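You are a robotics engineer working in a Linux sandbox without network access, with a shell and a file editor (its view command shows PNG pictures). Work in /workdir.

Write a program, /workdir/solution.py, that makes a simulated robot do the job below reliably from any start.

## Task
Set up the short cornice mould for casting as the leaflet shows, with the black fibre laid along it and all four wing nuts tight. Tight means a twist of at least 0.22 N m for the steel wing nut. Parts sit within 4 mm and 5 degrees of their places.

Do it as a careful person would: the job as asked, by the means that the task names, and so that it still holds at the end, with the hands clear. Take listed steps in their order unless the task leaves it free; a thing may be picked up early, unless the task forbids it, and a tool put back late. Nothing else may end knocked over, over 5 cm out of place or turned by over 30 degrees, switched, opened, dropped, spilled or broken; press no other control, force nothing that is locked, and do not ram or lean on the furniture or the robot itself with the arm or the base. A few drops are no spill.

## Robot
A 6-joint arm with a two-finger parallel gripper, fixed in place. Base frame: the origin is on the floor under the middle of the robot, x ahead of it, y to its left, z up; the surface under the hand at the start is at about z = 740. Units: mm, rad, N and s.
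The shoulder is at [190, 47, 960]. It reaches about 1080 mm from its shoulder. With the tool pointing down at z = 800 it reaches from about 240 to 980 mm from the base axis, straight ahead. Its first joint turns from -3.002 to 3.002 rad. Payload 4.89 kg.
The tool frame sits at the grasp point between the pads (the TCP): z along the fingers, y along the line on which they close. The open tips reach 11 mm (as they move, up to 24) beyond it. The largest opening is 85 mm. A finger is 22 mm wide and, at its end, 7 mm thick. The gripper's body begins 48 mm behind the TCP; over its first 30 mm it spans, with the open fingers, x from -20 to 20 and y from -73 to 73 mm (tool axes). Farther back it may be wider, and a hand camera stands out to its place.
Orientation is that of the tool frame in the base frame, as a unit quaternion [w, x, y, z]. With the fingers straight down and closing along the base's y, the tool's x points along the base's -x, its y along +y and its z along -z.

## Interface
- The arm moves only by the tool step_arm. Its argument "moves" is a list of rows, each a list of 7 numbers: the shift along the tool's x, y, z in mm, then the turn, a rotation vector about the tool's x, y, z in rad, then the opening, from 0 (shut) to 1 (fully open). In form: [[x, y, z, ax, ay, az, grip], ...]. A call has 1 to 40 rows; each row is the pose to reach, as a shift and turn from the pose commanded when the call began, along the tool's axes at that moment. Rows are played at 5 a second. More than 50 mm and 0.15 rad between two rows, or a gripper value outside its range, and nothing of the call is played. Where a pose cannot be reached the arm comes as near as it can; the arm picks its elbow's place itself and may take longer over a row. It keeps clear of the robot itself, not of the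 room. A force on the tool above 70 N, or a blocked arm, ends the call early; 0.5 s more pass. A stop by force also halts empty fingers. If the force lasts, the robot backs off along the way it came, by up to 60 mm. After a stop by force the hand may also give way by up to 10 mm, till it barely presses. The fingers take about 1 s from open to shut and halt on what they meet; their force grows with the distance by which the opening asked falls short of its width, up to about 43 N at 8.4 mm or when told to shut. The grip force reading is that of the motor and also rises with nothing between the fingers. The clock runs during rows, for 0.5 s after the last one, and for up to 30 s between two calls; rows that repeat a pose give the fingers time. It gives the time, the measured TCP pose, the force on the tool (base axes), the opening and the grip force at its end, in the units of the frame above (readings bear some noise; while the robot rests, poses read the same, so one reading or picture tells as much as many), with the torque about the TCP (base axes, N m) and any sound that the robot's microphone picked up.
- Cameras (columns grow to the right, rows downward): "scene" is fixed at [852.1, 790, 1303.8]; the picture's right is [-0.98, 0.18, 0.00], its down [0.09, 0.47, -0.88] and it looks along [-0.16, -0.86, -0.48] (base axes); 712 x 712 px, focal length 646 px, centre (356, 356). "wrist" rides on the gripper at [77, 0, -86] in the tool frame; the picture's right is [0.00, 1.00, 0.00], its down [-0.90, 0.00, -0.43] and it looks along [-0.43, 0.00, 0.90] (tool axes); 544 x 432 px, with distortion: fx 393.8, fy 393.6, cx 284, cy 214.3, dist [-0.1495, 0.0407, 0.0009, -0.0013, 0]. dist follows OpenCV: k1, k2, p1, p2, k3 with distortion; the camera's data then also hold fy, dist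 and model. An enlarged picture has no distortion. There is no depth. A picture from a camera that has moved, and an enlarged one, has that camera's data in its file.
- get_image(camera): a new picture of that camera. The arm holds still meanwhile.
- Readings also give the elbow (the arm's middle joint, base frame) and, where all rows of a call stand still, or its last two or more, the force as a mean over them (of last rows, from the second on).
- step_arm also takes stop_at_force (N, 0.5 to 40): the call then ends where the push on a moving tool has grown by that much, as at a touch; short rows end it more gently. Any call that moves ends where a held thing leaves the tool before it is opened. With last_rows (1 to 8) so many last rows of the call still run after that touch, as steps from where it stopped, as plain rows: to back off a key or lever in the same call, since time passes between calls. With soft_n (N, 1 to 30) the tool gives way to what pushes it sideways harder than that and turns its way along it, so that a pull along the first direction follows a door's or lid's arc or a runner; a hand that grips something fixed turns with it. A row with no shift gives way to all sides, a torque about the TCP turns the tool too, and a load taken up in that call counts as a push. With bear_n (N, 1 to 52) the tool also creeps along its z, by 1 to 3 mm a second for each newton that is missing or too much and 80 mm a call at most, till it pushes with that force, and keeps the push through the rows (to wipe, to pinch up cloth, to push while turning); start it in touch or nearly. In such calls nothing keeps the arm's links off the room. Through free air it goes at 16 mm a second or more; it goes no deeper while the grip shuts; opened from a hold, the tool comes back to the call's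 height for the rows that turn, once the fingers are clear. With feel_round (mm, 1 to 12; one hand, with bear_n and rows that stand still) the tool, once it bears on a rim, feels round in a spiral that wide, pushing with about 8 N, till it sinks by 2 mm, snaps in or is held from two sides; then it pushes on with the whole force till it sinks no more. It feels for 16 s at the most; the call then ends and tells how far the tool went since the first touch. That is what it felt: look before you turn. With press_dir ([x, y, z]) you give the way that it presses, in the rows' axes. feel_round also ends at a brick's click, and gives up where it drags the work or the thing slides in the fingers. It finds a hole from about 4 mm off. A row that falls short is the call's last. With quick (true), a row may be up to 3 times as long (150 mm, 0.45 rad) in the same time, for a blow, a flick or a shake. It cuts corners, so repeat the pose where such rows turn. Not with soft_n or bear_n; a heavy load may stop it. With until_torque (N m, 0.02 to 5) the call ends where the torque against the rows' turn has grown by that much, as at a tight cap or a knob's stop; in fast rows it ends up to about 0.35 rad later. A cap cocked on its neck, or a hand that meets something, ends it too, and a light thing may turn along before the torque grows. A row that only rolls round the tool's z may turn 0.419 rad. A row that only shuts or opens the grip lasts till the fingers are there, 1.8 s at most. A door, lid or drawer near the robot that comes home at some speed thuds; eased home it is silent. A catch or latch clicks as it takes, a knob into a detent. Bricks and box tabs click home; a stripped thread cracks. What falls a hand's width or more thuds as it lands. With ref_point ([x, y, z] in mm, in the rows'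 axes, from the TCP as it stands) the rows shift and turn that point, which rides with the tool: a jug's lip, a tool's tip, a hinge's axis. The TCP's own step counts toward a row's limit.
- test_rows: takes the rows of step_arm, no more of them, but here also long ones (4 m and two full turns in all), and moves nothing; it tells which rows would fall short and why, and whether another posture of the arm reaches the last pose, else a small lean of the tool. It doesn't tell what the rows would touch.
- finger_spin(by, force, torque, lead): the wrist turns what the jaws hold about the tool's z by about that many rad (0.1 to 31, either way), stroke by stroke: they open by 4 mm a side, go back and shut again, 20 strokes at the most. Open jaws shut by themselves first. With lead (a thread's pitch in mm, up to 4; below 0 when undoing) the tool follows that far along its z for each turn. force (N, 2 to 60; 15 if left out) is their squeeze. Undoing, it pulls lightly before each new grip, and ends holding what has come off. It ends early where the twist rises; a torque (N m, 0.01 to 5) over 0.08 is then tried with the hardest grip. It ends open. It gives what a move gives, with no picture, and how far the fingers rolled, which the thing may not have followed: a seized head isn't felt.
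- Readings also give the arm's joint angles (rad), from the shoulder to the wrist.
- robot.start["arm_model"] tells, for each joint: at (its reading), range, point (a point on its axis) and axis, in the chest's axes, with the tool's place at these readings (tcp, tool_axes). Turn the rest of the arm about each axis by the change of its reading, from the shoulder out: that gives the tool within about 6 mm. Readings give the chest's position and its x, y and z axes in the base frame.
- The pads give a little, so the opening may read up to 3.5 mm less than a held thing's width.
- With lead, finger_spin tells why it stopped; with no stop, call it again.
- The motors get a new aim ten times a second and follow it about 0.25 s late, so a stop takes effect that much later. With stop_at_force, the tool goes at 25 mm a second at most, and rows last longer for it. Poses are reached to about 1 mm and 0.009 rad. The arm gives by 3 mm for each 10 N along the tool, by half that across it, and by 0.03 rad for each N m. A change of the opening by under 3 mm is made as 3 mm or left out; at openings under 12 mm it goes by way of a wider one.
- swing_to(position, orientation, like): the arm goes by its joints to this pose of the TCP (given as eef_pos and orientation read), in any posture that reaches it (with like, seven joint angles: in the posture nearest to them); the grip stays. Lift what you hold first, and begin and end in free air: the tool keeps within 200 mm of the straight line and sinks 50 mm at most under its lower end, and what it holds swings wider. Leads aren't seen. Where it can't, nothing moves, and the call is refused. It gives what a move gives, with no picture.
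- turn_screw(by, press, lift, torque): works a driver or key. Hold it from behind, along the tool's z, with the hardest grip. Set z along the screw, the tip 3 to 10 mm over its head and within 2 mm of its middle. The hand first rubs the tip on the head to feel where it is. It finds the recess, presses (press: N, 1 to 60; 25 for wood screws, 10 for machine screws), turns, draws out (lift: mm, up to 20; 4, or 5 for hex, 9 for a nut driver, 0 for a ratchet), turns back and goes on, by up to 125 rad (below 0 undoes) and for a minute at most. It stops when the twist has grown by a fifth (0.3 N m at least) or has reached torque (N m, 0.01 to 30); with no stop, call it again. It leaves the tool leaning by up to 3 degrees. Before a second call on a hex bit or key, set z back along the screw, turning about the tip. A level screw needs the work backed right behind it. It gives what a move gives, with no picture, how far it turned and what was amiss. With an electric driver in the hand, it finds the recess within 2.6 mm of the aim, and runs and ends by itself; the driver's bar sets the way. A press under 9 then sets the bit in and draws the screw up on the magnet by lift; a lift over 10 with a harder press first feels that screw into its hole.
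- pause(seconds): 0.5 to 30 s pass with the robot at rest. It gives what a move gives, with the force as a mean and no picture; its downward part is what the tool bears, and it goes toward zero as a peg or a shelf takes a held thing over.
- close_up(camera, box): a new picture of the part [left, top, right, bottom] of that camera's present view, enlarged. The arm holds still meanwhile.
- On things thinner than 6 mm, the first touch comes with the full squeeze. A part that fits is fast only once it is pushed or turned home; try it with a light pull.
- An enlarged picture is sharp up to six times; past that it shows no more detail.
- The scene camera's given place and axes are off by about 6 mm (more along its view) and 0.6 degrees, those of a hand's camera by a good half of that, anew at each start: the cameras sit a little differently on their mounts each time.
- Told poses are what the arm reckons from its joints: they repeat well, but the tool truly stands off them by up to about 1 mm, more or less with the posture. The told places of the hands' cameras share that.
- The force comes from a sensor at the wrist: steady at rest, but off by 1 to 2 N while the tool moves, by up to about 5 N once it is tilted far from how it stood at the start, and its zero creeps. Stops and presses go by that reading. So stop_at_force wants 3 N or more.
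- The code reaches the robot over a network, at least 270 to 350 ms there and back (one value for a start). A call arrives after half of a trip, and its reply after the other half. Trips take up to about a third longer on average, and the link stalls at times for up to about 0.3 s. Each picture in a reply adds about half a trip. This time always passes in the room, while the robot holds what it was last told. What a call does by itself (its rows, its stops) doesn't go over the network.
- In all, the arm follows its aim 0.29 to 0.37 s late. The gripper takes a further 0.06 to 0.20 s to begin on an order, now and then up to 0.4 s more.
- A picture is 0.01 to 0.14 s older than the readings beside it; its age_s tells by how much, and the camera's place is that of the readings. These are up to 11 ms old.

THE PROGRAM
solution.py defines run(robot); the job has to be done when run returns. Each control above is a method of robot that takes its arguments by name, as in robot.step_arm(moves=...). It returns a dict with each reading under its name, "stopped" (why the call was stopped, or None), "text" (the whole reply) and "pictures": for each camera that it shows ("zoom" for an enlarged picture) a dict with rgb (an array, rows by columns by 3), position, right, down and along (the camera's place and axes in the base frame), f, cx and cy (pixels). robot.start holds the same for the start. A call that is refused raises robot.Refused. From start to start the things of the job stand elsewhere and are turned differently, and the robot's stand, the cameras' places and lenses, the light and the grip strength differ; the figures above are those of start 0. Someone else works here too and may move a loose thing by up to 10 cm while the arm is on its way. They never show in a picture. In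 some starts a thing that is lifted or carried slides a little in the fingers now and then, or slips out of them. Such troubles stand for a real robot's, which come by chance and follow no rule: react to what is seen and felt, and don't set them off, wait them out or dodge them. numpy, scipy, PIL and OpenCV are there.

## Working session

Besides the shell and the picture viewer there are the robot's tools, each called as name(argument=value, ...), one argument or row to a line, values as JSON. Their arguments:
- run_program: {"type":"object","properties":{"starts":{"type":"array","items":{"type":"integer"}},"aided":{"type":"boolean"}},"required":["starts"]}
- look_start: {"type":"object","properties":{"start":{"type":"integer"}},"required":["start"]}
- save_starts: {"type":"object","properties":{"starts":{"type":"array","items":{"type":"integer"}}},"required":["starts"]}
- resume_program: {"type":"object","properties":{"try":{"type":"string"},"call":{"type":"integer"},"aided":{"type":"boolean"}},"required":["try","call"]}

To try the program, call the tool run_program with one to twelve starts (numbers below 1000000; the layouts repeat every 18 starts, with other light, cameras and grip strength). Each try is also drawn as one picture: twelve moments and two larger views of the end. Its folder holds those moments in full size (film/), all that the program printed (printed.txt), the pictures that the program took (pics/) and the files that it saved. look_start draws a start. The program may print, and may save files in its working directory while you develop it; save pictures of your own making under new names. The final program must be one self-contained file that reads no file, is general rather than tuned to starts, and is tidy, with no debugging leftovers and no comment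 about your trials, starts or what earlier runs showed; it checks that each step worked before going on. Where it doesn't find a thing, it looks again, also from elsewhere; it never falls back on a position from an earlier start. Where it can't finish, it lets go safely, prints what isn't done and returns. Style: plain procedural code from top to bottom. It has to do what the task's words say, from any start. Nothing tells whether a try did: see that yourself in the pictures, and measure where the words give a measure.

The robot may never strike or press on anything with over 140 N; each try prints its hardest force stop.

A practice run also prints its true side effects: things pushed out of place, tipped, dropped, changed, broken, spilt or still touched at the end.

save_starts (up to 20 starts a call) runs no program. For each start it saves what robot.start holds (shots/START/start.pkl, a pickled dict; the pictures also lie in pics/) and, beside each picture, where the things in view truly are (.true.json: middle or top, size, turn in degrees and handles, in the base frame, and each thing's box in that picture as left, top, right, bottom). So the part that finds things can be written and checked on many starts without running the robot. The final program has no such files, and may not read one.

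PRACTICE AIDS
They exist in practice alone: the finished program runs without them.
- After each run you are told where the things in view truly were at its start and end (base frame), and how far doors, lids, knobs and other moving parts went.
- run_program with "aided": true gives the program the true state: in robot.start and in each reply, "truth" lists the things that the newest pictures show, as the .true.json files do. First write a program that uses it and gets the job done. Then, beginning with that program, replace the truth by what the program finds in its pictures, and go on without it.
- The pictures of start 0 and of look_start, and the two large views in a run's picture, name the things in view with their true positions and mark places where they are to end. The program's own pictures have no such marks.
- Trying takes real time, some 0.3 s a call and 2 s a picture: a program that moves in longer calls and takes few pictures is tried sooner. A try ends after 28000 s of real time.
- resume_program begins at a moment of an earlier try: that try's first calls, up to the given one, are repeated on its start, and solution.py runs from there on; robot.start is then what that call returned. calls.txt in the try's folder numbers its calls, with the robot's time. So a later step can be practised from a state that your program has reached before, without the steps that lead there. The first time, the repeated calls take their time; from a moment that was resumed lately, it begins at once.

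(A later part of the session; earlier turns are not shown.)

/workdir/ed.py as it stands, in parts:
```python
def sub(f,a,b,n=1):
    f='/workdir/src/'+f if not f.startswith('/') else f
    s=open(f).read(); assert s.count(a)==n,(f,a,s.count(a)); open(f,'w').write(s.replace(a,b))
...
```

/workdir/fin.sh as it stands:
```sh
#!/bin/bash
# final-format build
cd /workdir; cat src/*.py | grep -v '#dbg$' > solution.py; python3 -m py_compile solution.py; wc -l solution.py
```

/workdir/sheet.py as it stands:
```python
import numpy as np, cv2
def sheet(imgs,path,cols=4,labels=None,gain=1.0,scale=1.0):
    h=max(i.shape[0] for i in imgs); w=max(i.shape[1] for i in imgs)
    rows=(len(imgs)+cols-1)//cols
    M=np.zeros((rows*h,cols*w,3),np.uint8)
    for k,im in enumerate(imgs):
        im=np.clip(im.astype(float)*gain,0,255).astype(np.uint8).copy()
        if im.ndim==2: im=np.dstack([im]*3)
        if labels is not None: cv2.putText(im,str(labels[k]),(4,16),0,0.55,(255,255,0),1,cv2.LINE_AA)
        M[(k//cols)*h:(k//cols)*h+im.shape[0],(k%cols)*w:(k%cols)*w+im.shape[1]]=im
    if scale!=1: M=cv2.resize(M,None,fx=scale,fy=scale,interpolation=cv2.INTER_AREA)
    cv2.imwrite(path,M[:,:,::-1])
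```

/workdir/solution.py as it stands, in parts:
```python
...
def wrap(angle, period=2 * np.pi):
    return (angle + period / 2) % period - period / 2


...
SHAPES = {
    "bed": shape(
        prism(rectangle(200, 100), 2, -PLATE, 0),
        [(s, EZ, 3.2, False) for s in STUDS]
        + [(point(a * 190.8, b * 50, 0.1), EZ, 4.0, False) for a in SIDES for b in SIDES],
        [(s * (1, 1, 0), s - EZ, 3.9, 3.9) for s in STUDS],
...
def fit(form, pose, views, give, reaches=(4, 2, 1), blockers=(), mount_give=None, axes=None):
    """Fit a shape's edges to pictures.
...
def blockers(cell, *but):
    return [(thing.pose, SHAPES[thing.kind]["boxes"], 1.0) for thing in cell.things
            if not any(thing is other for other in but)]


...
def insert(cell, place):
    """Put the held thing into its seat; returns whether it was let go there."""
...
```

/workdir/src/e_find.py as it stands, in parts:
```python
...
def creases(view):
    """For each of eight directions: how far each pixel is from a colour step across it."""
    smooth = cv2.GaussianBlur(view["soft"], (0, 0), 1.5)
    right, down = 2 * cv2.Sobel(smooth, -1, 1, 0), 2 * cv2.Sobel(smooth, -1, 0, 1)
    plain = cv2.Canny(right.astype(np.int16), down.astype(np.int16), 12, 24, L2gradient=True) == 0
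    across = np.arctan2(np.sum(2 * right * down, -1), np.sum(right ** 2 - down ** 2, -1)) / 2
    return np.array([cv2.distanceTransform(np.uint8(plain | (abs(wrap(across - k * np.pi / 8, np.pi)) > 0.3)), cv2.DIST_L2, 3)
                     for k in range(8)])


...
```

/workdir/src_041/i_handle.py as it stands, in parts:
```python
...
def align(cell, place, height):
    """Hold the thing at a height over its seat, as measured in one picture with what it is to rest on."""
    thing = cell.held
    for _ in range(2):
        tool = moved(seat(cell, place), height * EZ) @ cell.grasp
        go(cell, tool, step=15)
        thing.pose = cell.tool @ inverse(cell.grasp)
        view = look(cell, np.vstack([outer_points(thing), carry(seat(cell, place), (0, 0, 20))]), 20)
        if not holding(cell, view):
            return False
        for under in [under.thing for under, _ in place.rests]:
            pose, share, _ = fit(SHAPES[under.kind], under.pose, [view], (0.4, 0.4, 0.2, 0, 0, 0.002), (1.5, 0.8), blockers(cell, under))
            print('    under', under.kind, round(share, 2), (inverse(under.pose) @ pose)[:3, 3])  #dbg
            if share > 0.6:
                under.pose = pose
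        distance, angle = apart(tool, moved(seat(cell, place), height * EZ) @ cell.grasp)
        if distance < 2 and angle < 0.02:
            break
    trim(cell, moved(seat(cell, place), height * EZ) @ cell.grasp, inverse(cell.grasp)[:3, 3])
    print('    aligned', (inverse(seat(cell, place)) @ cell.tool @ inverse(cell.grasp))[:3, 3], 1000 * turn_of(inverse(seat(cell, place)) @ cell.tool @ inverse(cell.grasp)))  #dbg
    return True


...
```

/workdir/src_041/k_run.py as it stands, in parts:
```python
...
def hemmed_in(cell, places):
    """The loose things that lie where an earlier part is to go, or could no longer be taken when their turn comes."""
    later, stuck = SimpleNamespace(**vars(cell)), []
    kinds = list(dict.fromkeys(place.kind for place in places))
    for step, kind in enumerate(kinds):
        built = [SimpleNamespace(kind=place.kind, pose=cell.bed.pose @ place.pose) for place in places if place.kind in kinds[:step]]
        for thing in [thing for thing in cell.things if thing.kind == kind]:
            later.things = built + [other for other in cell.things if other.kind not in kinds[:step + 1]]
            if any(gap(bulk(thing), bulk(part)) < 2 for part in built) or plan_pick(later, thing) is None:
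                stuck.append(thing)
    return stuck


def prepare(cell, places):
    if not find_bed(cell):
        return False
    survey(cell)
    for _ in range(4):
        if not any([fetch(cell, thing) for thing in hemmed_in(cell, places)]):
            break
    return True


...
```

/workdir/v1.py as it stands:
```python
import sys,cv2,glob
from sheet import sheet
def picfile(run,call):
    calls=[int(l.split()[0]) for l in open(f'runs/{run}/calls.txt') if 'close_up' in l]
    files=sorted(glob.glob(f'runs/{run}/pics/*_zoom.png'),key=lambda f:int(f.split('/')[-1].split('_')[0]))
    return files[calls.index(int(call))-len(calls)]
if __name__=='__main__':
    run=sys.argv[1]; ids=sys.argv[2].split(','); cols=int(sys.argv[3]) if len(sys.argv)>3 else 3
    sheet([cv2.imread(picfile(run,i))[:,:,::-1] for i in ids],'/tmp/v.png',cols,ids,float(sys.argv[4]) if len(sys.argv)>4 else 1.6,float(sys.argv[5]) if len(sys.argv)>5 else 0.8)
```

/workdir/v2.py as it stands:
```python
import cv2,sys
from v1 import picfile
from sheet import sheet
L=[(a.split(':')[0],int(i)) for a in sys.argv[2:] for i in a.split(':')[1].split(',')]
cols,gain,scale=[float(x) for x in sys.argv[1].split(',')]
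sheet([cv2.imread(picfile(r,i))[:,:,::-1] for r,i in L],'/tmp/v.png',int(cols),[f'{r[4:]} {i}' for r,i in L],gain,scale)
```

```bash
cd /workdir; for s in 150 152 158 121; do grep "TRIAL\|skip\|pic" runs/043_start$s/log.txt | grep -v "^ *\[pic [0-9]* \] *\[pic" | sed 's/  */ /g' | cut -c1-90 | tr '\n' '|' | sed 's/| \[pic [0-9]* \] refit[^|]*/\n/g' ; echo; done
```

```text
 [pic 48 ] refit nut 0.92 [-0.7 0.5 -1.2] [-0.2 5.5 0.1]|TRIAL 0 1 1.7 0.0 0 40.8 40.8 0.3| [pic 57 ]|TRIAL 1 1 2.7 -0.1 0 38.4 38.4 0.2| [pic 61 ]
|TRIAL 0 0 1.9 0.0 0 0 40.8 -0.0| [pic 70 ]|TRIAL 1 1 3.3 1.0 -18 38.4 38.4 -0.0| [pic 74 ]
|TRIAL 0 1 0.4 0.0 0 40.8 40.8 -0.0| [pic 84 ]|TRIAL 1 1 2.7 0.9 0 38.4 38.4 -0.5| [pic 88 ]
|TRIAL 0 1 1.1 0.0 0 40.8 40.8 0.2| [pic 98 ]|TRIAL 1 1 2.4 -1.1 -7 38.4 38.4 -0.0| [pic 102 ]|
 [pic 48 ] refit nut 0.94 [0.6 0.4 0.1] [ 0. 14.7 -0. ]|TRIAL 0 0 0.9 0.0 0 0 40.8 -0.2| [pic 54 ]|TRIAL 1 0 0.4 -0.9 -25 0 40.1 0.1|TRIAL 2 1 1.4 0.8 27 34.7 34.7 3.5| [pic 61 ]
|TRIAL 0 0 2.6 0.0 0 0 40.8 1.7| [pic 71 ]|TRIAL 1 1 1.8 0.8 0 38.8 23.1 15.0| [pic 76 ]
|TRIAL 0 1 1.7 0.0 0 40.8 40.8 -0.3| [pic 86 ]|TRIAL 1 1 3.4 -0.3 25 38.8 23.5 10.2| [pic 91 ]
|TRIAL 0 0 2.3 0.0 0 0 40.8 0.1| [pic 102 ]|TRIAL 1 0 2.6 0.1 8 0 24.5 9.1| [pic 106 ]|
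 [pic 48 ] refit nut 0.96 [-0.2 0.7 -0.1] [-0.2 -6.2 -0. ]|TRIAL 0 1 1.0 0.0 0 38.5 38.5 -0.1| [pic 56 ]|skip 2.6048614805470796
|TRIAL 0 0 1.3 0.0 0 0 40.7 0.2| [pic 65 ]|TRIAL 1 1 3.4 0.1 0 38.5 38.5 -0.5| [pic 69 ]
|TRIAL 0 1 1.8 0.0 0 40.7 40.7 0.4| [pic 80 ]|TRIAL 1 0 2.9 -0.9 -28 0 23.5 5.9| [pic 84 ]|
 [pic 48 ] refit nut 0.93 [ 0.2 0.4 -0.1] [ 0.1 -4.3 -0.1]|TRIAL 0 1 1.2 0.0 0 40.9 40.9 0.0| [pic 56 ]|TRIAL 1 0 3.7 0.1 6 0 24.4 6.3| [pic 60 ]
|TRIAL 0 1 1.5 0.0 0 40.9 40.9 2.2| [pic 71 ]|TRIAL 1 1 2.6 -0.0 27 38.3 38.3 0.5| [pic 75 ]
|TRIAL 0 1 1.5 0.0 0 40.9 40.9 2.6| [pic 86 ]|TRIAL 1 1 2.6 0.3 27 38.3 38.3 0.7| [pic 90 ]
|TRIAL 0 0 0.9 0.0 0 0 40.9 -0.1| [pic 99 ]|TRIAL 1 1 1.2 1.6 -17 38.0 38.0 2.9| [pic 103 ]|
```

```bash
cd /workdir; python3 v2.py 4,1.3,0.55 043_start158:48,56,65,69 043_start150:48,57,61,84 042_start158:208 042_start152:416 042_start150:212 043_start152:54
```

```text
(no output)
```

View /tmp/v.png

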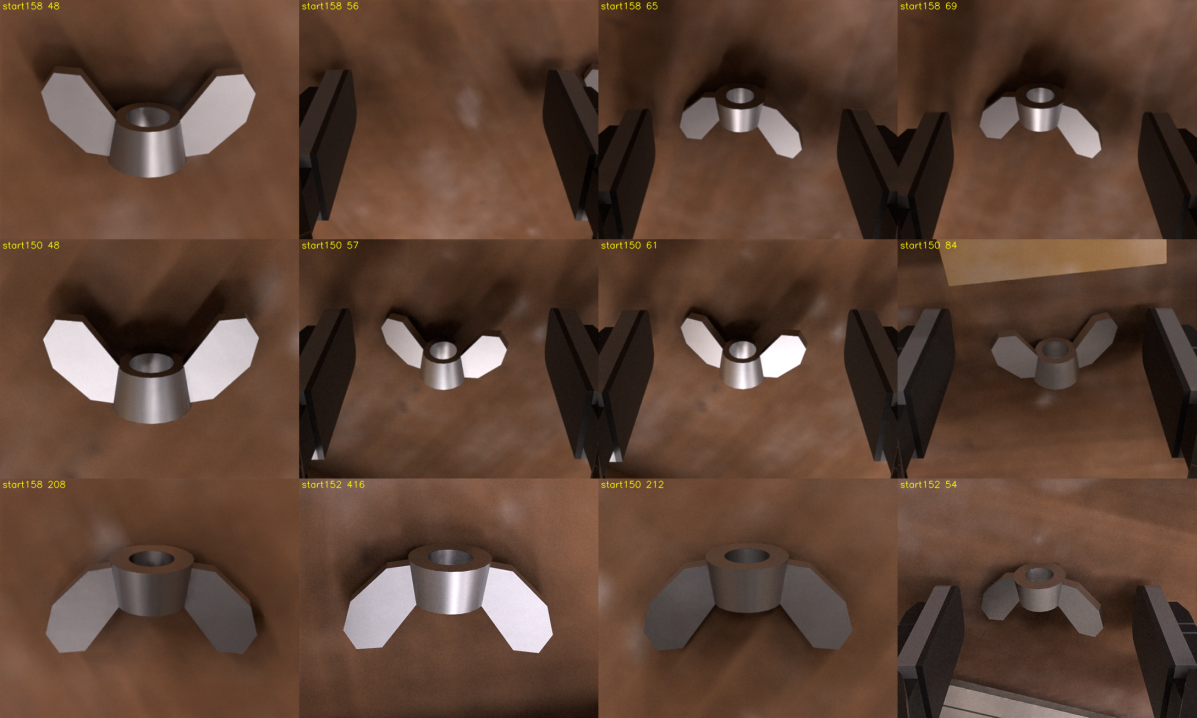

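```bash
cd /workdir; cat > t43.py <<'EOF'
import re,glob,numpy as np,collections
A=lambda s:np.array(s.split(),float); out=collections.defaultdict(list)
for f in sorted(glob.glob('runs/03[35]_*/log.txt')+glob.glob('runs/04[012]*/log.txt')):
    L=open(f).read().split('\n'); n=0
    for i,l in enumerate(L):
        m=re.search(r'pick (\w+) cost ([\d.]+) at \[([^\]]*)\]',l)
        if not m: continue
        n+=1; nxt=[]
        for k in L[i+1:i+60]:
            if re.match(r'  (pick|fetch)|==',k): break
            nxt.append(k)
        t='\n'.join(nxt); a=re.search(r'look again (\w+)',t)
        if not a or re.search('LOST|INJECT|in hand',t[:a.start()]) or float(m[2])>=10: continue
        w=re.search(r'shut ([\d.]+)',t[:a.start()]); s=[(float(x),A(y)) for x,y in re.findall(r'seen ([\d.]+) \[([^\]]*)\]',t)]
        if not s: continue
        p=max(s,key=lambda o:o[0])[1]; d=np.linalg.norm((p-A(m[3]))[:2])
        if d>12 and abs(A(m[3])[2]+14)<8: out[('shut' if w else 'down' if 'down' in t[:a.start()] else 'seen',m[1],a[1]==m[1])].append(f"{f.split('/')[1].replace('_start',':')}#{n}:{d:.0f}"+(f"w{w[1]}" if w else ''))
for k,v in sorted(out.items()): print(k,' '.join(v))
EOF
python3 t43.py
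```

```text
('down', 'wad', True) 033:72#15:53
('seen', 'bridge', True) 033:81#30:79 040:127#22:72
('seen', 'nut', True) 041:146#5:58
('seen', 'rule', True) 033:81#2:21
('seen', 'stop', False) 033:72#12:224 033:73#18:75 041:144#14:223
('seen', 'wad', False) 033:77#17:233
('shut', 'bridge', True) 033:79#18:97w0.0
('shut', 'nut', True) 033:85#6:52w0.0 035:95#12:72w0.0 040:121#4:63w0.0 040:125#5:59w0.0 041:136#12:79w0.0 041:137#15:19w0.0 041:145#5:12w3.5 042:150#5:66w0.0 042:152#11:69w0.0 042:158#5:52w0.0
('shut', 'wad', True) 040:128#16:100w26.8 041:147#18:56w27.2
```

```bash
cd /workdir; cat > /tmp/e.py <<'EOF'
import sys; sys.path.insert(0,'/workdir')
from ed import *
sub('e_find.py','''    return np.array([cv2.distanceTransform(np.uint8(plain | (abs(wrap(across - k * np.pi / 8, np.pi)) > 0.3)), cv2.DIST_L2, 3)
                     for k in range(8)])
''','''    others = [np.uint8(plain | (abs(wrap(across - k * np.pi / 8, np.pi)) > 0.3)) for k in range(8)]
    return np.minimum([cv2.distanceTransform(mask, cv2.DIST_L2, 3) for mask in others], 1000)
''',1)
EOF
python3 /tmp/e.py; ./fin.sh; cat > lint.py <<'EOF'
import ast,builtins,collections,re
src=open('solution.py').read(); T=ast.parse(src)
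loads=collections.Counter(n.id for n in ast.walk(T) if isinstance(n,ast.Name) and isinstance(n.ctx,ast.Load))
top=collections.Counter()
for n in T.body:
    if isinstance(n,ast.FunctionDef): top[n.name]+=1
    elif isinstance(n,(ast.Import,ast.ImportFrom)): top.update((a.asname or a.name) for a in n.names)
    else: top.update(x.id for x in ast.walk(n) if isinstance(x,ast.Name) and isinstance(x.ctx,ast.Store) and not any(x in ast.walk(c) for c in ast.walk(n) if isinstance(c,ast.comprehension)))
print('unused',[k for k in top if not loads[k]],'twice',[k for k,v in top.items() if v>1])
for f in [n for n in T.body if isinstance(n,ast.FunctionDef)]:
    st={x.id for x in ast.walk(f) if isinstance(x,ast.Name) and isinstance(x.ctx,ast.Store)}|{a.arg for a in ast.walk(f) if isinstance(a,ast.arg)}|{x.name for x in ast.walk(f) if isinstance(x,(ast.FunctionDef,ast.ExceptHandler))}
    ld={x.id for x in ast.walk(f) if isinstance(x,ast.Name) and isinstance(x.ctx,ast.Load)}
    u=st-ld-{'_',f.name,None}; d=ld-st-set(top)-set(dir(builtins))
    if u or d: print(f.name,'unused',u,'undefined',d)
attrs=collections.Counter(n.attr for n in ast.walk(T) if isinstance(n,ast.Attribute) and isinstance(n.ctx,ast.Load))
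print('attr stored only',{n.attr for n in ast.walk(T) if isinstance(n,ast.Attribute) and isinstance(n.ctx,ast.Store) and not attrs[n.attr]})
print('long',[(i+1,len(l)) for i,l in enumerate(src.split('\n')) if len(l)>130]); print([l.strip() for l in src.split('\n') if 'print' in l])
EOF
python3 lint.py; sed -n 1,190p solution.py
```

```text
2320 solution.py
unused ['run'] twice []
attr stored only set()
long [(1984, 137), (2243, 133)]
['print("A move was refused:", refusal)', 'def footprint(grid, stack, levels, doubt=0.05):', 'scores, turns = patches(grid, footprint(grid, layers(cell, views, kind, known), levels), polygon, 5, angles)', 'scores, turns = patches(grid, footprint(grid, stack, (level - 4, level + 4)), disc, 4, [0])', 'volume = np.array([cv2.blur(footprint(grid, stack, (level,), 0.5), (3, 3)) * (level < ceiling) for level in levels])', 'print("Not done: " + ", ".join(missing) if missing else "The mould is set up.")']
import functools
import math
from types import SimpleNamespace

import cv2
import numpy as np
from scipy.spatial.transform import Rotation

EX, EY, EZ = np.eye(3)


# ---------------------------------------------------------------- frames

def unit(v):
    return v / np.linalg.norm(v, axis=-1, keepdims=True)


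def turn(vector):
    return Rotation.from_rotvec(vector).as_matrix()


def turn_of(matrix):
    return Rotation.from_matrix(matrix[:3, :3]).as_rotvec()


def frame(origin=(0, 0, 0), axes=np.eye(3)):
    pose = np.eye(4)
    pose[:3, :3] = axes
    pose[:3, 3] = origin
    return pose


def shift(x, y, z):
    return frame((x, y, z))


def spin(axis, angle):
    return frame(axes=turn(axis * angle))


def inverse(pose):
    return frame(-pose[:3, :3].T @ pose[:3, 3], pose[:3, :3].T)


def carry(pose, points):
    return np.asarray(points, float) @ pose[:3, :3].T + pose[:3, 3]


def moved(pose, offset):
    """The pose shifted along the base axes."""
    return frame(offset) @ pose


def heading(vector):
    return np.arctan2(vector[1], vector[0])


def wrap(angle, period=2 * np.pi):
    return (angle + period / 2) % period - period / 2


def apart(a, b):
    """Distance and angle between two poses."""
    return np.linalg.norm(a[:3, 3] - b[:3, 3]), np.linalg.norm(turn_of(inverse(a) @ b))


def blend(a, b, share):
    return frame(a[:3, 3] + share * (b[:3, 3] - a[:3, 3]),
                 a[:3, :3] @ turn(share * turn_of(inverse(a) @ b)))


# ---------------------------------------------------------------- shapes
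# A shape lists straight edges (ends and the normals of the two faces), rings
# (centre, axis, radius, hollow), cones (two centres, two radii), the points that
# span a rounded body, and the boxes (low and high corner) that fill it.

def prism(outline, axis, low, high):
    """Outward edges of an anticlockwise outline drawn out along an axis."""
    u, v, w = np.roll(np.eye(3), -axis - 1, axis=0)
    bends = [a * u + b * v for a, b in outline]
    edges = []
    for before, here, after in zip(np.roll(bends, 1, 0), bends, np.roll(bends, -1, 0)):
        side, last = unit(np.cross(after - here, w)), unit(np.cross(here - before, w))
        edges.append((here + low * w, after + low * w, side, -w))
        edges.append((here + high * w, after + high * w, side, w))
        if np.cross(last, side) @ w > 0:
            edges.append((here + low * w, here + high * w, last, side))
    return edges


def rectangle(a, b):
    return [(-a, -b), (a, -b), (a, b), (-a, b)]


def mirrored(half):
    """An outline from its right half, given from bottom to top."""
    return list(half) + [(-a, b) for a, b in reversed(half)]


def box(x, y, z):
    """Corners of a box; a single number stands for a span from minus to plus."""
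    return np.array([(-s, s) if np.isscalar(s) else sorted(s) for s in (x, y, z)], float).T


def corners(boxes):
    picks = np.indices((2, 2, 2)).reshape(3, -1).T
    return boxes[:, picks, [0, 1, 2]]


def shape(edges=(), rings=(), cones=(), boxes=(), body=()):
    return {"edges": np.array(edges, float).reshape(-1, 4, 3), "rings": list(rings), "cones": list(cones),
            "body": np.array(body, float), "boxes": np.array(boxes, float).reshape(-1, 2, 3)}


def point(x, y, z):
    return np.array([x, y, z], float)


SIDES = (-1, 1)
STUD_X, STUD_Y, STUD_TOP = 108.3, 75.0, 48.0
PEG_X, GROOVE_X, NOTCH_Y, PIN_Y = 50.0, 157.1, 41.1, 20.0
PLATE, RULE_TOP, NOTCH_Z, BRIDGE_TOP = 18.0, 42.0, 36.0, 30.0
STUDS = [point(a * STUD_X, b * STUD_Y, STUD_TOP) for a in SIDES for b in SIDES]
WING = [(7.3, 1.2), (12.1, 1.9), (19.1, 9.0), (20.6, 15.1), (18.0, 19.1), (12.9, 18.7), (6.2, 9.3)]
WING_TIPS = np.array([(side * 20.6, 0, 15.1) for side in SIDES])
# A wad's oval cross-sections: x, slant, y, half width, z, half height.
OVALS = [(-36.7, -1.1, -0.5, 7.5, 5.1, 2.8), (-32.4, -0.9, -1.8, 15.0, 5.4, 7.6), (-21.7, 3.5, -0.1, 20.1, 3.4, 20.1),
         (-7.5, 4.7, 0.1, 22.2, 4.3, 17.7), (6.2, 3.3, -0.6, 19.2, 3.3, 19.4), (26.6, 4.1, -1.9, 7.3, 10.4, 8.3),
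         (36.5, 0.9, -0.2, 3.9, 5.5, 2.1)]
TEARDROP = [(x + side * slant, y + side * width) for side in SIDES for x, slant, y, width, _, _ in OVALS[::-side]]
SLOPE = point(0, np.cos(np.pi / 3), np.sin(np.pi / 3))
SHEET = [point(a * 210, 0, 6) + b * SLOPE for a, b in ((-1, 0), (1, 0), (1, 300), (-1, 300))]

SHAPES = {
    "bed": shape(
        prism(rectangle(200, 100), 2, -PLATE, 0),
        [(s, EZ, 3.2, False) for s in STUDS]
        + [(point(a * 190.8, b * 50, 0.1), EZ, 4.0, False) for a in SIDES for b in SIDES],
        [(s * (1, 1, 0), s - EZ, 3.9, 3.9) for s in STUDS],
        [box(200, 100, (-PLATE, 0))] + [box(150, y, (0, z)) for y, z in ((59, 17), (48, 22), (36, 27), (22, 31.5))]
        + [box(4, 4, (-STUD_TOP, 0)) + s for s in STUDS]),
    "rule": shape(
        prism(mirrored([(180, -15), (180, 15), (164, 15), (164, 8), (150.3, 8), (150.3, 15)]),
              2, 0, RULE_TOP),
        [(point(a * STUD_X, 0, z), n * EZ, 4.6, True) for a in SIDES for z, n in ((RULE_TOP, 1), (0, -1))]
        + [(point(a * PEG_X, 0, 54), EZ, 2.1, False) for a in SIDES],
        [(point(a * PEG_X, 0, RULE_TOP), point(a * PEG_X, 0, 53), 3, 3) for a in SIDES],
        [box(150.3, 15, (0, RULE_TOP)), box(180, (-15, 8), (0, RULE_TOP))]
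        + [box((a * 164, a * 180), 15, (0, RULE_TOP)) for a in SIDES]
        + [box(3, 3, (RULE_TOP, 54)) + a * PEG_X * EX for a in SIDES]),
    "grooves": shape(
        [(point(a * x, y, RULE_TOP), point(a * u, v, RULE_TOP), EZ, EZ) for a in SIDES
         for x, y, u, v in ((150.3, 14, 150.3, 9), (151.3, 8, 163, 8), (164, 9, 164, 14))]),
    "stop": shape(
        prism([(b, a) for a, b in reversed(mirrored(
            [(65, 0), (65, 48), (49.3, 48), (49.3, NOTCH_Z), (32.9, NOTCH_Z), (32.9, 48)]))], 1, -6, 6),
        boxes=[box(65, 6, (0, NOTCH_Z)), box(33, 6, (0, 48))]
        + [box((a * 49, a * 65), 6, (0, 48)) for a in SIDES]),
    "lath": shape(prism(rectangle(174, 7), 2, 0, 20), boxes=[box(174, 7, (0, 20))]),
    "bridge": shape(
        prism([(b, a) for a, b in reversed(mirrored(
            [(60, 16), (60, 0), (87, 0), (87, BRIDGE_TOP)]))], 1, -9, 9),
        [(point(a * x, 0, z), n * EZ, r, True) for a in SIDES for x, r, low in ((STUD_Y, 3.8, 0), (PIN_Y, 3.2, 16))
         for z, n in ((BRIDGE_TOP, 1), (low, -1))],
        boxes=[box(87, 9, (16, BRIDGE_TOP))] + [box((a * 60, a * 87), 9, (0, 16)) for a in SIDES]),
    "pin": shape(
        rings=[(47 * EZ, EZ, 6.5, False), (32 * EZ, -EZ, 6.9, False), (0 * EZ, -EZ, 2.8, False)],
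        cones=[(0 * EZ, 32 * EZ, 3, 3), (32 * EZ, 46 * EZ, 7, 7)],
        boxes=[box(3, 3, (0, 32)), box(7, 7, (32, 47))]),
    "nut": shape(
        [e for a in SIDES for e in prism([(z, a * x) for x, z in WING[::-a]], 1, -1.5, 1.5)],
        [(0 * EZ, -EZ, 7.5, False), (0 * EZ, -EZ, 4.2, True), (9.4 * EZ, EZ, 6.2, False), (9.4 * EZ, EZ, 4.2, True)],
        [(0 * EZ, 9.4 * EZ, 7.5, 6.2)],
        [box(6.5, 6.5, (0, 9.4))] + [box((a * 6, a * 20.6), 1.5, (2, 19)) for a in SIDES]),
    "wad": shape(
        body=[(x + slant * np.cos(a), y + width * np.cos(a), np.clip(z + height * np.sin(a), 0.5, 19.5))
              for x, slant, y, width, z, height in OVALS for a in np.arange(12) * np.pi / 6],
        boxes=[box((-36, 22), 12, (0, 15)), box((-26, 6), 19, (0, 12)), box((-24, 10), 13, (0, 19)),
               box((22, 37), 6, (0, 12))]),
    "rack": shape(prism(rectangle(85, 21), 2, 0, 40), boxes=[box(85, 21, (0, 40))]),
    "berth": shape(boxes=[box(330, (135, 450), (-PLATE, 120)), box(330, (200, 450), (-PLATE, 270))]),
    "leaflet": shape(
        [(a, b, -SLOPE * EY, EZ) for a, b in zip(SHEET, np.roll(SHEET, -1, 0))],
        boxes=[box(211, (0, 220), (0, 6))]
        + [box(211, (y, y + 16), (y * 1.73, y * 1.73 + 26)) for y in range(0, 150, 10)] + [box(20, (100, 220), (0, 200))]),
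}


# ---------------------------------------------------------------- fitting shapes to pictures
```

```bash
cd /workdir; sed -n 1,59p src/d_arm.py; sed -n 147,210p src/d_arm.py; sed -n 1,230p src/e_find.py | grep -v '#dbg$'
```

```text
# ---------------------------------------------------------------- the arm

TABLE = 740.0
JOINTS = [0, 1, 3, 4, 5, 6]
JOINT_ROOM = np.array([0.1, 0.1, 0.16, 0.1, 0.3, 0.08])
DOWN = frame(axes=np.diag([-1.0, 1.0, -1.0]))


def connect(robot):
    """The program's record of the robot and of what it has seen."""
    start, model = robot.start, robot.start["arm_model"]
    chest = frame(start["chest position"], np.array(start["chest axes"]).T)
    home = chest @ frame(model["tcp"], Rotation.from_matrix(np.array(model["tool_axes"]).T).as_matrix())
    cell = SimpleNamespace(
        robot=robot, home=home, aim=home, opening=85.0,
        zero=np.array(model["at"])[JOINTS], limits=np.array(model["range"])[JOINTS],
        pivots=carry(chest, np.array(model["point"])[JOINTS]),
        axes=unit(np.array(model["axis"])[JOINTS] @ chest[:3, :3].T),
        lens=start["pictures"]["wrist"], correction=np.eye(4), table=TABLE, held=None, grasp=None, things=[],
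        before=[], shaken=False)
    cell.mount = inverse(home) @ camera_frame(cell.lens)
    upright, pivots, _ = forward(cell, np.zeros(6))
    cell.links = (*np.diff(pivots[1:4, 2]), pivots[4, 1] - pivots[0, 1], pivots[5, 0] - pivots[4, 0],
                  upright[1, 3] - pivots[4, 1])
    note(cell, start)
    return cell


def note(cell, reply):
    w, x, y, z = reply["orientation"]
    cell.tool = frame(reply["eef_pos"], Rotation.from_quat([x, y, z, w]).as_matrix())
    cell.joints = np.array(reply["joint angles"])[JOINTS]
    cell.width = reply["grip_width"]
    cell.squeeze = reply["gripper_force"]  #dbg
    cell.force = np.array(reply.get("mean force", reply["force"]), float)
    cell.moment = np.array(reply["moment"], float)
    cell.stopped = reply["stopped"]
    cell.text = reply["text"]
    return reply


def forward(cell, joints):
    """The tool's pose, and the joints' points and axes, at these joint angles."""
    pose, pivots, axes = np.eye(4), [], []
    for pivot, axis, change in zip(cell.pivots, cell.axes, joints - cell.zero):
        pivots.append(pose[:3, :3] @ pivot + pose[:3, 3])
        axes.append(pose[:3, :3] @ axis)
        rotation = cv2.Rodrigues(axis * change)[0]
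        pose = pose @ frame(pivot - rotation @ pivot, rotation)
    return pose @ cell.home, np.array(pivots), np.array(axes)


def solve(cell, goal, spare=1.0):
    """Joint angles for a tool pose with the elbow up; None if it is out of reach."""
    upper, lower, aside, elbow, hand = cell.links
    x, z = goal[:3, 0], goal[:3, 2]
    wrist = goal[:3, 3] - hand * z - cell.pivots[0]
    radius = math.hypot(wrist[0], wrist[1])

def tip(opening):
    """How far the finger tips reach beyond the TCP."""
    return np.sqrt(57.5 ** 2 - (opening / 2 - 5.5) ** 2) - 33


def hand_boxes(opening):
    half, end = opening / 2, tip(opening)
    boxes = [box(20, 43, (-48, -100)), box(38, 38, (-100, -190)), box((-56, -30), 18, (-82, -125)),
             box((60, 98), 16, (-83, -117)), box((30, 70), 8, (-100, -130))]
    for side in SIDES:
        boxes += [box(11, (side * half, side * (half + 7.5)), (end, end - 38)),
                  box(8, (side * half, side * (half + 14)), (end - 6, end - 38)),
                  box(15, (side * half, side * (half + 31)), (end - 38, end - 58)),
                  box(20, (side * 10, side * max(half + 31, 64)), (end - 58, -92))]
    return np.array(boxes)


# ---------------------------------------------------------------- pictures

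def camera_frame(picture):
    axes = np.array([picture["right"], picture["down"], picture["along"]]).T
    return frame(picture["position"], Rotation.from_matrix(axes).as_matrix())


def as_view(picture, eye):
    rgb = np.ascontiguousarray(picture["rgb"])
    return {"rgb": rgb, "soft": cv2.GaussianBlur(rgb.astype(np.float32), (0, 0), 0.8), "eye": eye,
            "f": picture["f"], "centre": np.array([picture["cx"], picture["cy"]]) - 0.5, "blockers": []}


def raw_pixels(cell, tool, points):
    """Where points lie in the hand camera's plain picture."""
    local = carry(inverse(tool @ cell.mount @ cell.correction), points)
    flat = local[:, :2] / np.maximum(local[:, 2:], 1)
    square = np.minimum(np.sum(flat ** 2, 1, keepdims=True), 1.5)
    k1, k2 = cell.lens["dist"][:2]
    return flat * (1 + k1 * square + k2 * square ** 2) * cell.lens["f"] + (cell.lens["cx"], cell.lens["cy"])


def look(cell, points=None, margin=8.0):
    """An undistorted picture of the hand camera, enlarged to these points if any are given."""
    size = np.array(cell.lens["rgb"].shape[1::-1], float)
    low, high = np.zeros(2), size
    if points is not None:
        points = np.atleast_2d(points)
        pixels = np.clip(raw_pixels(cell, cell.tool, points), 0, size)
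        distance = np.linalg.norm(points.mean(0) - (cell.tool @ cell.mount)[:3, 3])
        span = np.ptp(pixels, axis=0) + 2 * margin * cell.lens["f"] / distance
        span = size * np.clip((span / size).max(), 1 / 6, 1)
        low = np.clip((pixels.min(0) + pixels.max(0) - span) / 2, 0, size - span)
        high = low + span
    reply = cell.robot.close_up(camera="wrist", box=[int(round(v)) for v in (*low, *high)])
    picture = reply["pictures"]["zoom"]
    told = camera_frame(picture)
    cell.tool = told @ inverse(cell.mount)
    view = as_view(picture, told @ cell.correction)
    view["tool"] = cell.tool
    view["blockers"] = [(cell.tool, hand_boxes(cell.width)[5:], 1.5)]
    return view


# ---------------------------------------------------------------- finding things in pictures

COUNTS = {"rack": 1, "rule": 2, "lath": 2, "bridge": 2, "stop": 2, "wad": 3, "pin": 4, "nut": 4}


def ramp(value, low, high):
    return np.clip((value - low) / (high - low), 0, 1)


def tint(cell, view, kind):
    """How much each pixel has the colour of a kind of thing, from 0 to 1; the table is the yardstick."""
    logs = np.log(view["soft"] + 4) - cell.wood
    light = logs[..., 1]
    red, blue = logs[..., 0] - light, logs[..., 2] - light
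    warmth = red + 0.9 * blue
    if kind == "rule":
        return ramp(red, -0.28, -0.42) * ramp(blue, 0.26, 0.18)
    if kind == "bridge":
        return ramp(red, -0.26, -0.34) * ramp(blue, 0.3, 0.4)
    if kind == "stop":
        return ramp(warmth, 0.08, 0.22)
    if kind == "pin":
        return ramp(blue + 0.5 * red - 0.15 * np.clip(light, -1, 1), -0.34, -0.48) * ramp(red, -0.45, -0.35)
    if kind in ("lath", "rack"):
        return ramp(warmth - 0.2 * np.clip(light, 0, 1), -0.08, -0.17) * ramp(red, -0.3, -0.22) * ramp(blue, 0.24, 0.18)
    if kind == "wad":
        return ramp(np.hypot(red + 0.27, blue - 0.29), 0.22, 0.1) * ramp(light, -0.45, -0.75)
    if kind == "nut":
        return ramp(abs(blue - red - 0.56), 0.43, 0.23) * ramp(abs(red + 0.93 * blue), 0.19, 0.11)
    return ramp(logs[..., 2], 0.35, 0.6)


def covered(view, pose, boxes, grow=0.0):
    """The pixels on which some boxes lie."""
    mask = np.zeros(view["rgb"].shape[:2], np.uint8)
    shares = np.linspace(0, 1, 7)[:, None, None, None]
    for points in corners(boxes + np.array([[-grow], [grow]])):
        pixels, depth = project(view, carry(pose, points[:, None] * shares + points[None] * (1 - shares)))
        if (depth > 20).any():
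            cv2.fillConvexPoly(mask, cv2.convexHull(np.round(pixels[depth > 20]).astype(np.int32)), 1)
    return mask > 0


def layer_of(view, evidence, known):
    """A view with its evidence, and with the pixels that are free of the fingers and of known things."""
    taken = np.zeros(view["rgb"].shape[:2], bool)
    for pose, boxes, grow in view["blockers"] + known:
        taken |= covered(view, pose, boxes, grow)
    return view, np.dstack([evidence, ~taken]).astype(np.float32)


def layers(cell, views, kind, known):
    """The layers of a kind's tint. Grey areas that are too wide for a wing nut are left out."""
    stack = []
    for view in views:
        evidence = tint(cell, view, kind)
        if kind == "nut":
            size = int(26 * view["f"] * -view["eye"][2, 2] / (view["eye"][2, 3] - cell.table)) | 1
            wide = cv2.morphologyEx(cv2.blur(evidence, (3, 3)), cv2.MORPH_OPEN, np.ones((size, size)))
            evidence = np.maximum(0, evidence - cv2.dilate(wide, np.ones((5, 5))))
        stack.append(layer_of(view, evidence, known))
    return stack


def novelty(view, before, level):
    """How much each pixel differs from an earlier picture that was taken from nearly the same place."""
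    pixels = np.indices(view["rgb"].shape[:2])[::-1].transpose(1, 2, 0)
    earlier = sample(before["soft"], project(before, on_level(view, pixels, level))[0])
    change = np.log((view["soft"] + 10) / (earlier + 10))
    return ramp(abs(change - np.median(change, (0, 1))).max(2), 0.06, 0.2)


def support(stack, points):
    """The mean tint at points, over the views that see them; few views count for less."""
    total, weights = 0, 0.35
    for view, layer in stack:
        pixels, depth = project(view, points)
        values = sample(layer, np.clip(pixels, -9, 999))
        weight = values[..., 1] * in_picture(view, pixels) * (depth > 30)
        total, weights = total + weight * values[..., 0], weights + weight
    return total / weights


def chart(place, half, pitch):
    """A level grid of points round a pose."""
    x, y = (np.arange(-h, h + 0.1, pitch) for h in half)
    points = np.stack(np.broadcast_arrays(x[None], y[:, None], 0.0), -1)
    return SimpleNamespace(place=place, pitch=pitch, points=carry(place, points))


def footprint(grid, stack, levels, doubt=0.05):
    """For each grid point, how well the column over it has the tint at all these heights."""
    total, weights = 0, doubt
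    for view, layer in stack:
        back, plans = inverse(view["eye"]), []
        lens = np.array([[view["f"], 0, view["centre"][0]], [0, view["f"], view["centre"][1]], [0, 0, 1]])
        for level in levels:
            columns = np.c_[back[:3, :3] @ grid.place[:3, :2] * grid.pitch, carry(back, grid.points[0, 0] + level * EZ)]
            plans.append(cv2.warpPerspective(layer, lens @ columns, grid.points.shape[1::-1],
                                             flags=cv2.INTER_LINEAR | cv2.WARP_INVERSE_MAP))
        plan = np.min(plans, 0)
        total, weights = total + plan[..., 0] * plan[..., 1], weights + plan[..., 1]
    return (total / weights).astype(np.float32)


def patches(grid, evidence, polygon, band, angles):
    """Score, for each grid point, the best turn of a polygon with evidence inside and none round it."""
    best, turns = np.full(evidence.shape, -9, np.float32), np.zeros(evidence.shape, np.float32)
    polygon = np.array(polygon, float)
    reach = int((np.linalg.norm(polygon, axis=1).max() + band) / grid.pitch) + 2
    for angle in angles:
        drawn = np.zeros((2 * reach + 1,) * 2, np.uint8)
        spots = polygon @ turn(EZ * angle)[:2, :2].T / grid.pitch + reach
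        cv2.fillPoly(drawn, [np.round(spots * 16).astype(np.int32)], 1, shift=4)
        inside = ramp(cv2.distanceTransform(drawn, cv2.DIST_L2, 3), 0.3, 1.9)
        outside = cv2.distanceTransform(1 - drawn, cv2.DIST_L2, 3) * grid.pitch
        round_it = (outside > 0) & (outside <= band)
        kernel = inside / inside.sum() - 0.7 * round_it / round_it.sum()
        score = cv2.filter2D(evidence, -1, kernel.astype(np.float32), borderType=cv2.BORDER_CONSTANT)
        turns[score > best] = angle
        best = np.maximum(best, score)
    return best, turns


def peaks(grid, scores, turns, count, spacing):
    """The poses and scores of the highest peaks."""
    scores, found = scores.copy(), []
    for _ in range(count):
        spot = np.unravel_index(scores.argmax(), scores.shape)
        found.append((frame(grid.points[spot], grid.place[:3, :3]) @ spin(EZ, turns[spot]), scores[spot]))
        scores[np.linalg.norm(grid.points - grid.points[spot], axis=-1) < spacing] = -9
    return found


def bed_guesses(view):
    """Poses at which the picture shows something like the bed with its pale core, the best first."""
    grid = chart(shift(450, 0, TABLE + PLATE + 22), (700, 1000), 5)
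    pixels, depth = project(view, grid.points)
    radius = np.linalg.norm(grid.points[..., :2], axis=-1)
    seen = in_picture(view, pixels) & (depth > 100)
    blue = sample(view["soft"], pixels)[..., 2]
    pale = np.where(seen, blue / np.percentile(np.r_[blue[seen], 1], 99), 1.1).astype(np.float32) ** 2
    disc = cv2.getStructuringElement(cv2.MORPH_ELLIPSE, (41, 41))
    evidence = np.clip(pale - cv2.morphologyEx(cv2.blur(pale, (3, 3)), cv2.MORPH_OPEN, disc), 0, 1) * seen
    scores, turns = patches(grid, evidence.astype(np.float32), rectangle(150, 55), 30, np.arange(36) * np.pi / 36)
    scores[(radius < 350) | (radius > 1050)] = -9
    guesses = []
    for pose, score in peaks(grid, scores, turns, 5, 70):
        pose = moved(pose, -22 * EZ) @ spin(EZ, np.pi * (pose[:3, 1] @ (pose[:3, 3] * (1, 1, 0)) < 0))
        pose, share, _ = max((fit(SHAPES["bed"], pose, [view], (20, 20, 5, 0, 0, 0.1), reaches)
                              for reaches in ((25, 12, 6), (12, 6, 6))), key=lambda option: option[1])
        guesses.append((score, share, pose))
    return sorted(guesses, key=lambda guess: -guess[1] - guess[0])[:3]


def wood_colour(bed, views):
    """The table's colour (as logarithms): the commonest one round the bed."""
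    points = chart(bed @ shift(0, 0, -PLATE), (500, 240), 20).points.reshape(-1, 3)
    points = points[abs(carry(inverse(bed), points)[:, 0]) > 230]
    colours = []
    for view in views:
        pixels, depth = project(view, points)
        colours.append(sample(view["soft"], np.clip(pixels, -9, 999))[in_picture(view, pixels) & (depth > 100)])
    logs = np.log(np.vstack(colours) + 4)
    middle = np.median(logs, 0)
    for reach in (0.3, 0.2):
        middle = np.median(logs[np.linalg.norm(logs - middle, axis=1) < reach], 0)
    return middle.astype(np.float32)


def blockers(cell, *but):
    return [(thing.pose, SHAPES[thing.kind]["boxes"], 1.0) for thing in cell.things
            if not any(thing is other for other in but)]


def find_leaflet(cell, views):
    """The leaflet's pose, from its pale margin against what lies round it, and how well it fits."""
    def margin(inset):
        return [point(x, 0, 6) + inset * SLOPE for x in np.linspace(-190, 190, 8)] + [
            point(side * (210 - inset), 0, 6) + up * SLOPE for side in SIDES for up in np.linspace(20, 280, 6)]

    stack = layers(cell, views, "leaflet", [])
    offsets = chart(cell.bed.pose @ shift(0, 220, -PLATE), (300, 100), 8).points.reshape(-1, 1, 3)
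    options = []
    for yaw in np.linspace(-0.4, 0.4, 21):
        axes = (cell.bed.pose @ spin(EZ, yaw))[:3, :3]
        score = (support(stack, offsets + margin(6) @ axes.T) - support(stack, offsets + margin(-10) @ axes.T)).mean(1)
        options.append((score.max(), frame(offsets[score.argmax(), 0], axes)))
    pose = max(options, key=lambda option: option[0])[1]
    return fit(SHAPES["leaflet"], pose, views, (10, 10, 0, 0, 0, 0.05), (12, 6, 3))[:2]


def resting(kind, way):
    """A thing that is turned in some way, on the table round the origin, and its size as it lies."""
    points = carry(way, corners(SHAPES[kind]["boxes"]).reshape(-1, 3))
    low, high = points.min(0), points.max(0)
    return frame(-(low + high) * (0.5, 0.5, 0) - low * EZ) @ way, high - low


def plan_view(kind):
    """A thing as it is laid out: its pose, its outline from above, and heights at which it fills that outline."""
    rest, size = resting(kind, spin(EX, np.pi / 2 * (kind == "nut")))
    if kind == "wad":
        return rest, TEARDROP, (6, 11)
    if kind == "nut":
        return rest, carry(rest, [(x, 0, z) for x, z in mirrored([(7.5, 0)] + WING)])[:, :2], (7.5,)
    height = {"rule": RULE_TOP, "stop": NOTCH_Z}.get(kind, size[2])
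    return rest, rectangle(*size[:2] / 2), (height * (0.65 if kind == "bridge" else 0.3), height * 0.9)


NUDGES = {"rule": [shift(x, 0, 0) for x in (0, -14, 14)],
          "stop": [shift(x, 0, 0) @ spin(EZ, yaw) for x, yaw in ((0, 0), (-6, 0), (6, 0), (0, -0.08), (0, 0.08))],
          "bridge": [shift(x, 0, 0) for x in (0, -8, 8)]}


def find_lying(cell, kind, views, grid, known):
    """The pose of the best match for a kind of thing on the table, and how sure that is."""
    rest, polygon, levels = plan_view(kind)
    count = int(np.clip(np.abs(polygon).max() / 2.2, 18, 80))
    angles = np.arange(count * (2 if kind in ("wad", "nut") else 1)) * np.pi / count
    scores, turns = patches(grid, footprint(grid, layers(cell, views, kind, known), levels), polygon, 5, angles)
    options = []
    for spot, score in peaks(grid, scores, turns, 3 if kind == "nut" else 1, 25):
        for nudge in NUDGES.get(kind, [np.eye(4)]):
            pose, share = settle(cell, kind, spot @ nudge @ rest, views, (6, 3, 2))
            options.append((score, share, pose))
    return max(options, key=lambda option: option[0] + option[1])
```

```bash
cd /workdir; cat > /tmp/e.py <<'EOF'
import sys; sys.path.insert(0,'/workdir')
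from ed import *
sub('a_geometry.py','import functools\n','''"""Sets up the short cornice mould as its leaflet shows.

The hand camera finds the bed and the loose parts by their colours and edges. The parts then go on in the
leaflet's order: side rules, wing nuts, end stops, fibre wads, laths, bridges and pins. Each is measured
before it is taken, in the fingers and at its place. Lengths are in mm; a pose is a 4 x 4 matrix.
"""
import functools
''',1)
sub('i_handle.py','''            pose, share, _ = fit(SHAPES[under.kind], under.pose, [view], (0.4, 0.4, 0.2, 0, 0, 0.002), (1.5, 0.8), blockers(cell, under))
''','''            pose, share, _ = fit(SHAPES[under.kind], under.pose, [view], (0.4, 0.4, 0.2, 0, 0, 0.002), (1.5, 0.8),
                                 blockers(cell, under))
''',1)
sub('k_run.py','''        built = [SimpleNamespace(kind=place.kind, pose=cell.bed.pose @ place.pose) for place in places if place.kind in kinds[:step]]
''','''        built = [SimpleNamespace(kind=place.kind, pose=cell.bed.pose @ place.pose)
                 for place in places if place.kind in kinds[:step]]
''',1)
sub('k_run.py','''def prepare(cell, places):
''','''def prepare(cell, places):
    """Find the bed and the parts, and move those that are hemmed in; returns whether the bed was found."""
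''',1)
EOF
python3 /tmp/e.py; cat > fin.sh <<'EOF'
#!/bin/bash
# final-format build
cd /workdir; cat src/*.py | grep -v '#dbg$' | python3 -c "
import sys,re
print(re.sub(r'\n+(# -{20})',r'\n\n\n\1',sys.stdin.read()),end='')" > solution.py; python3 -m py_compile solution.py; wc -l solution.py
EOF
./fin.sh; python3 lint.py | cut -c1-200; grep -n "dbg\|open(\|start [0-9]\|truth" solution.py | head; md5sum solution.py; cp solution.py final_044.py
```

```text
2336 solution.py
unused ['run'] twice []
attr stored only set()
long []
['print("A move was refused:", refusal)', 'def footprint(grid, stack, levels, doubt=0.05):', 'scores, turns = patches(grid, footprint(grid, layers(cell, views, kind, known), levels), polygon, 5, angle
89a80608ef8c33b74286a88bd7411267  solution.py
```

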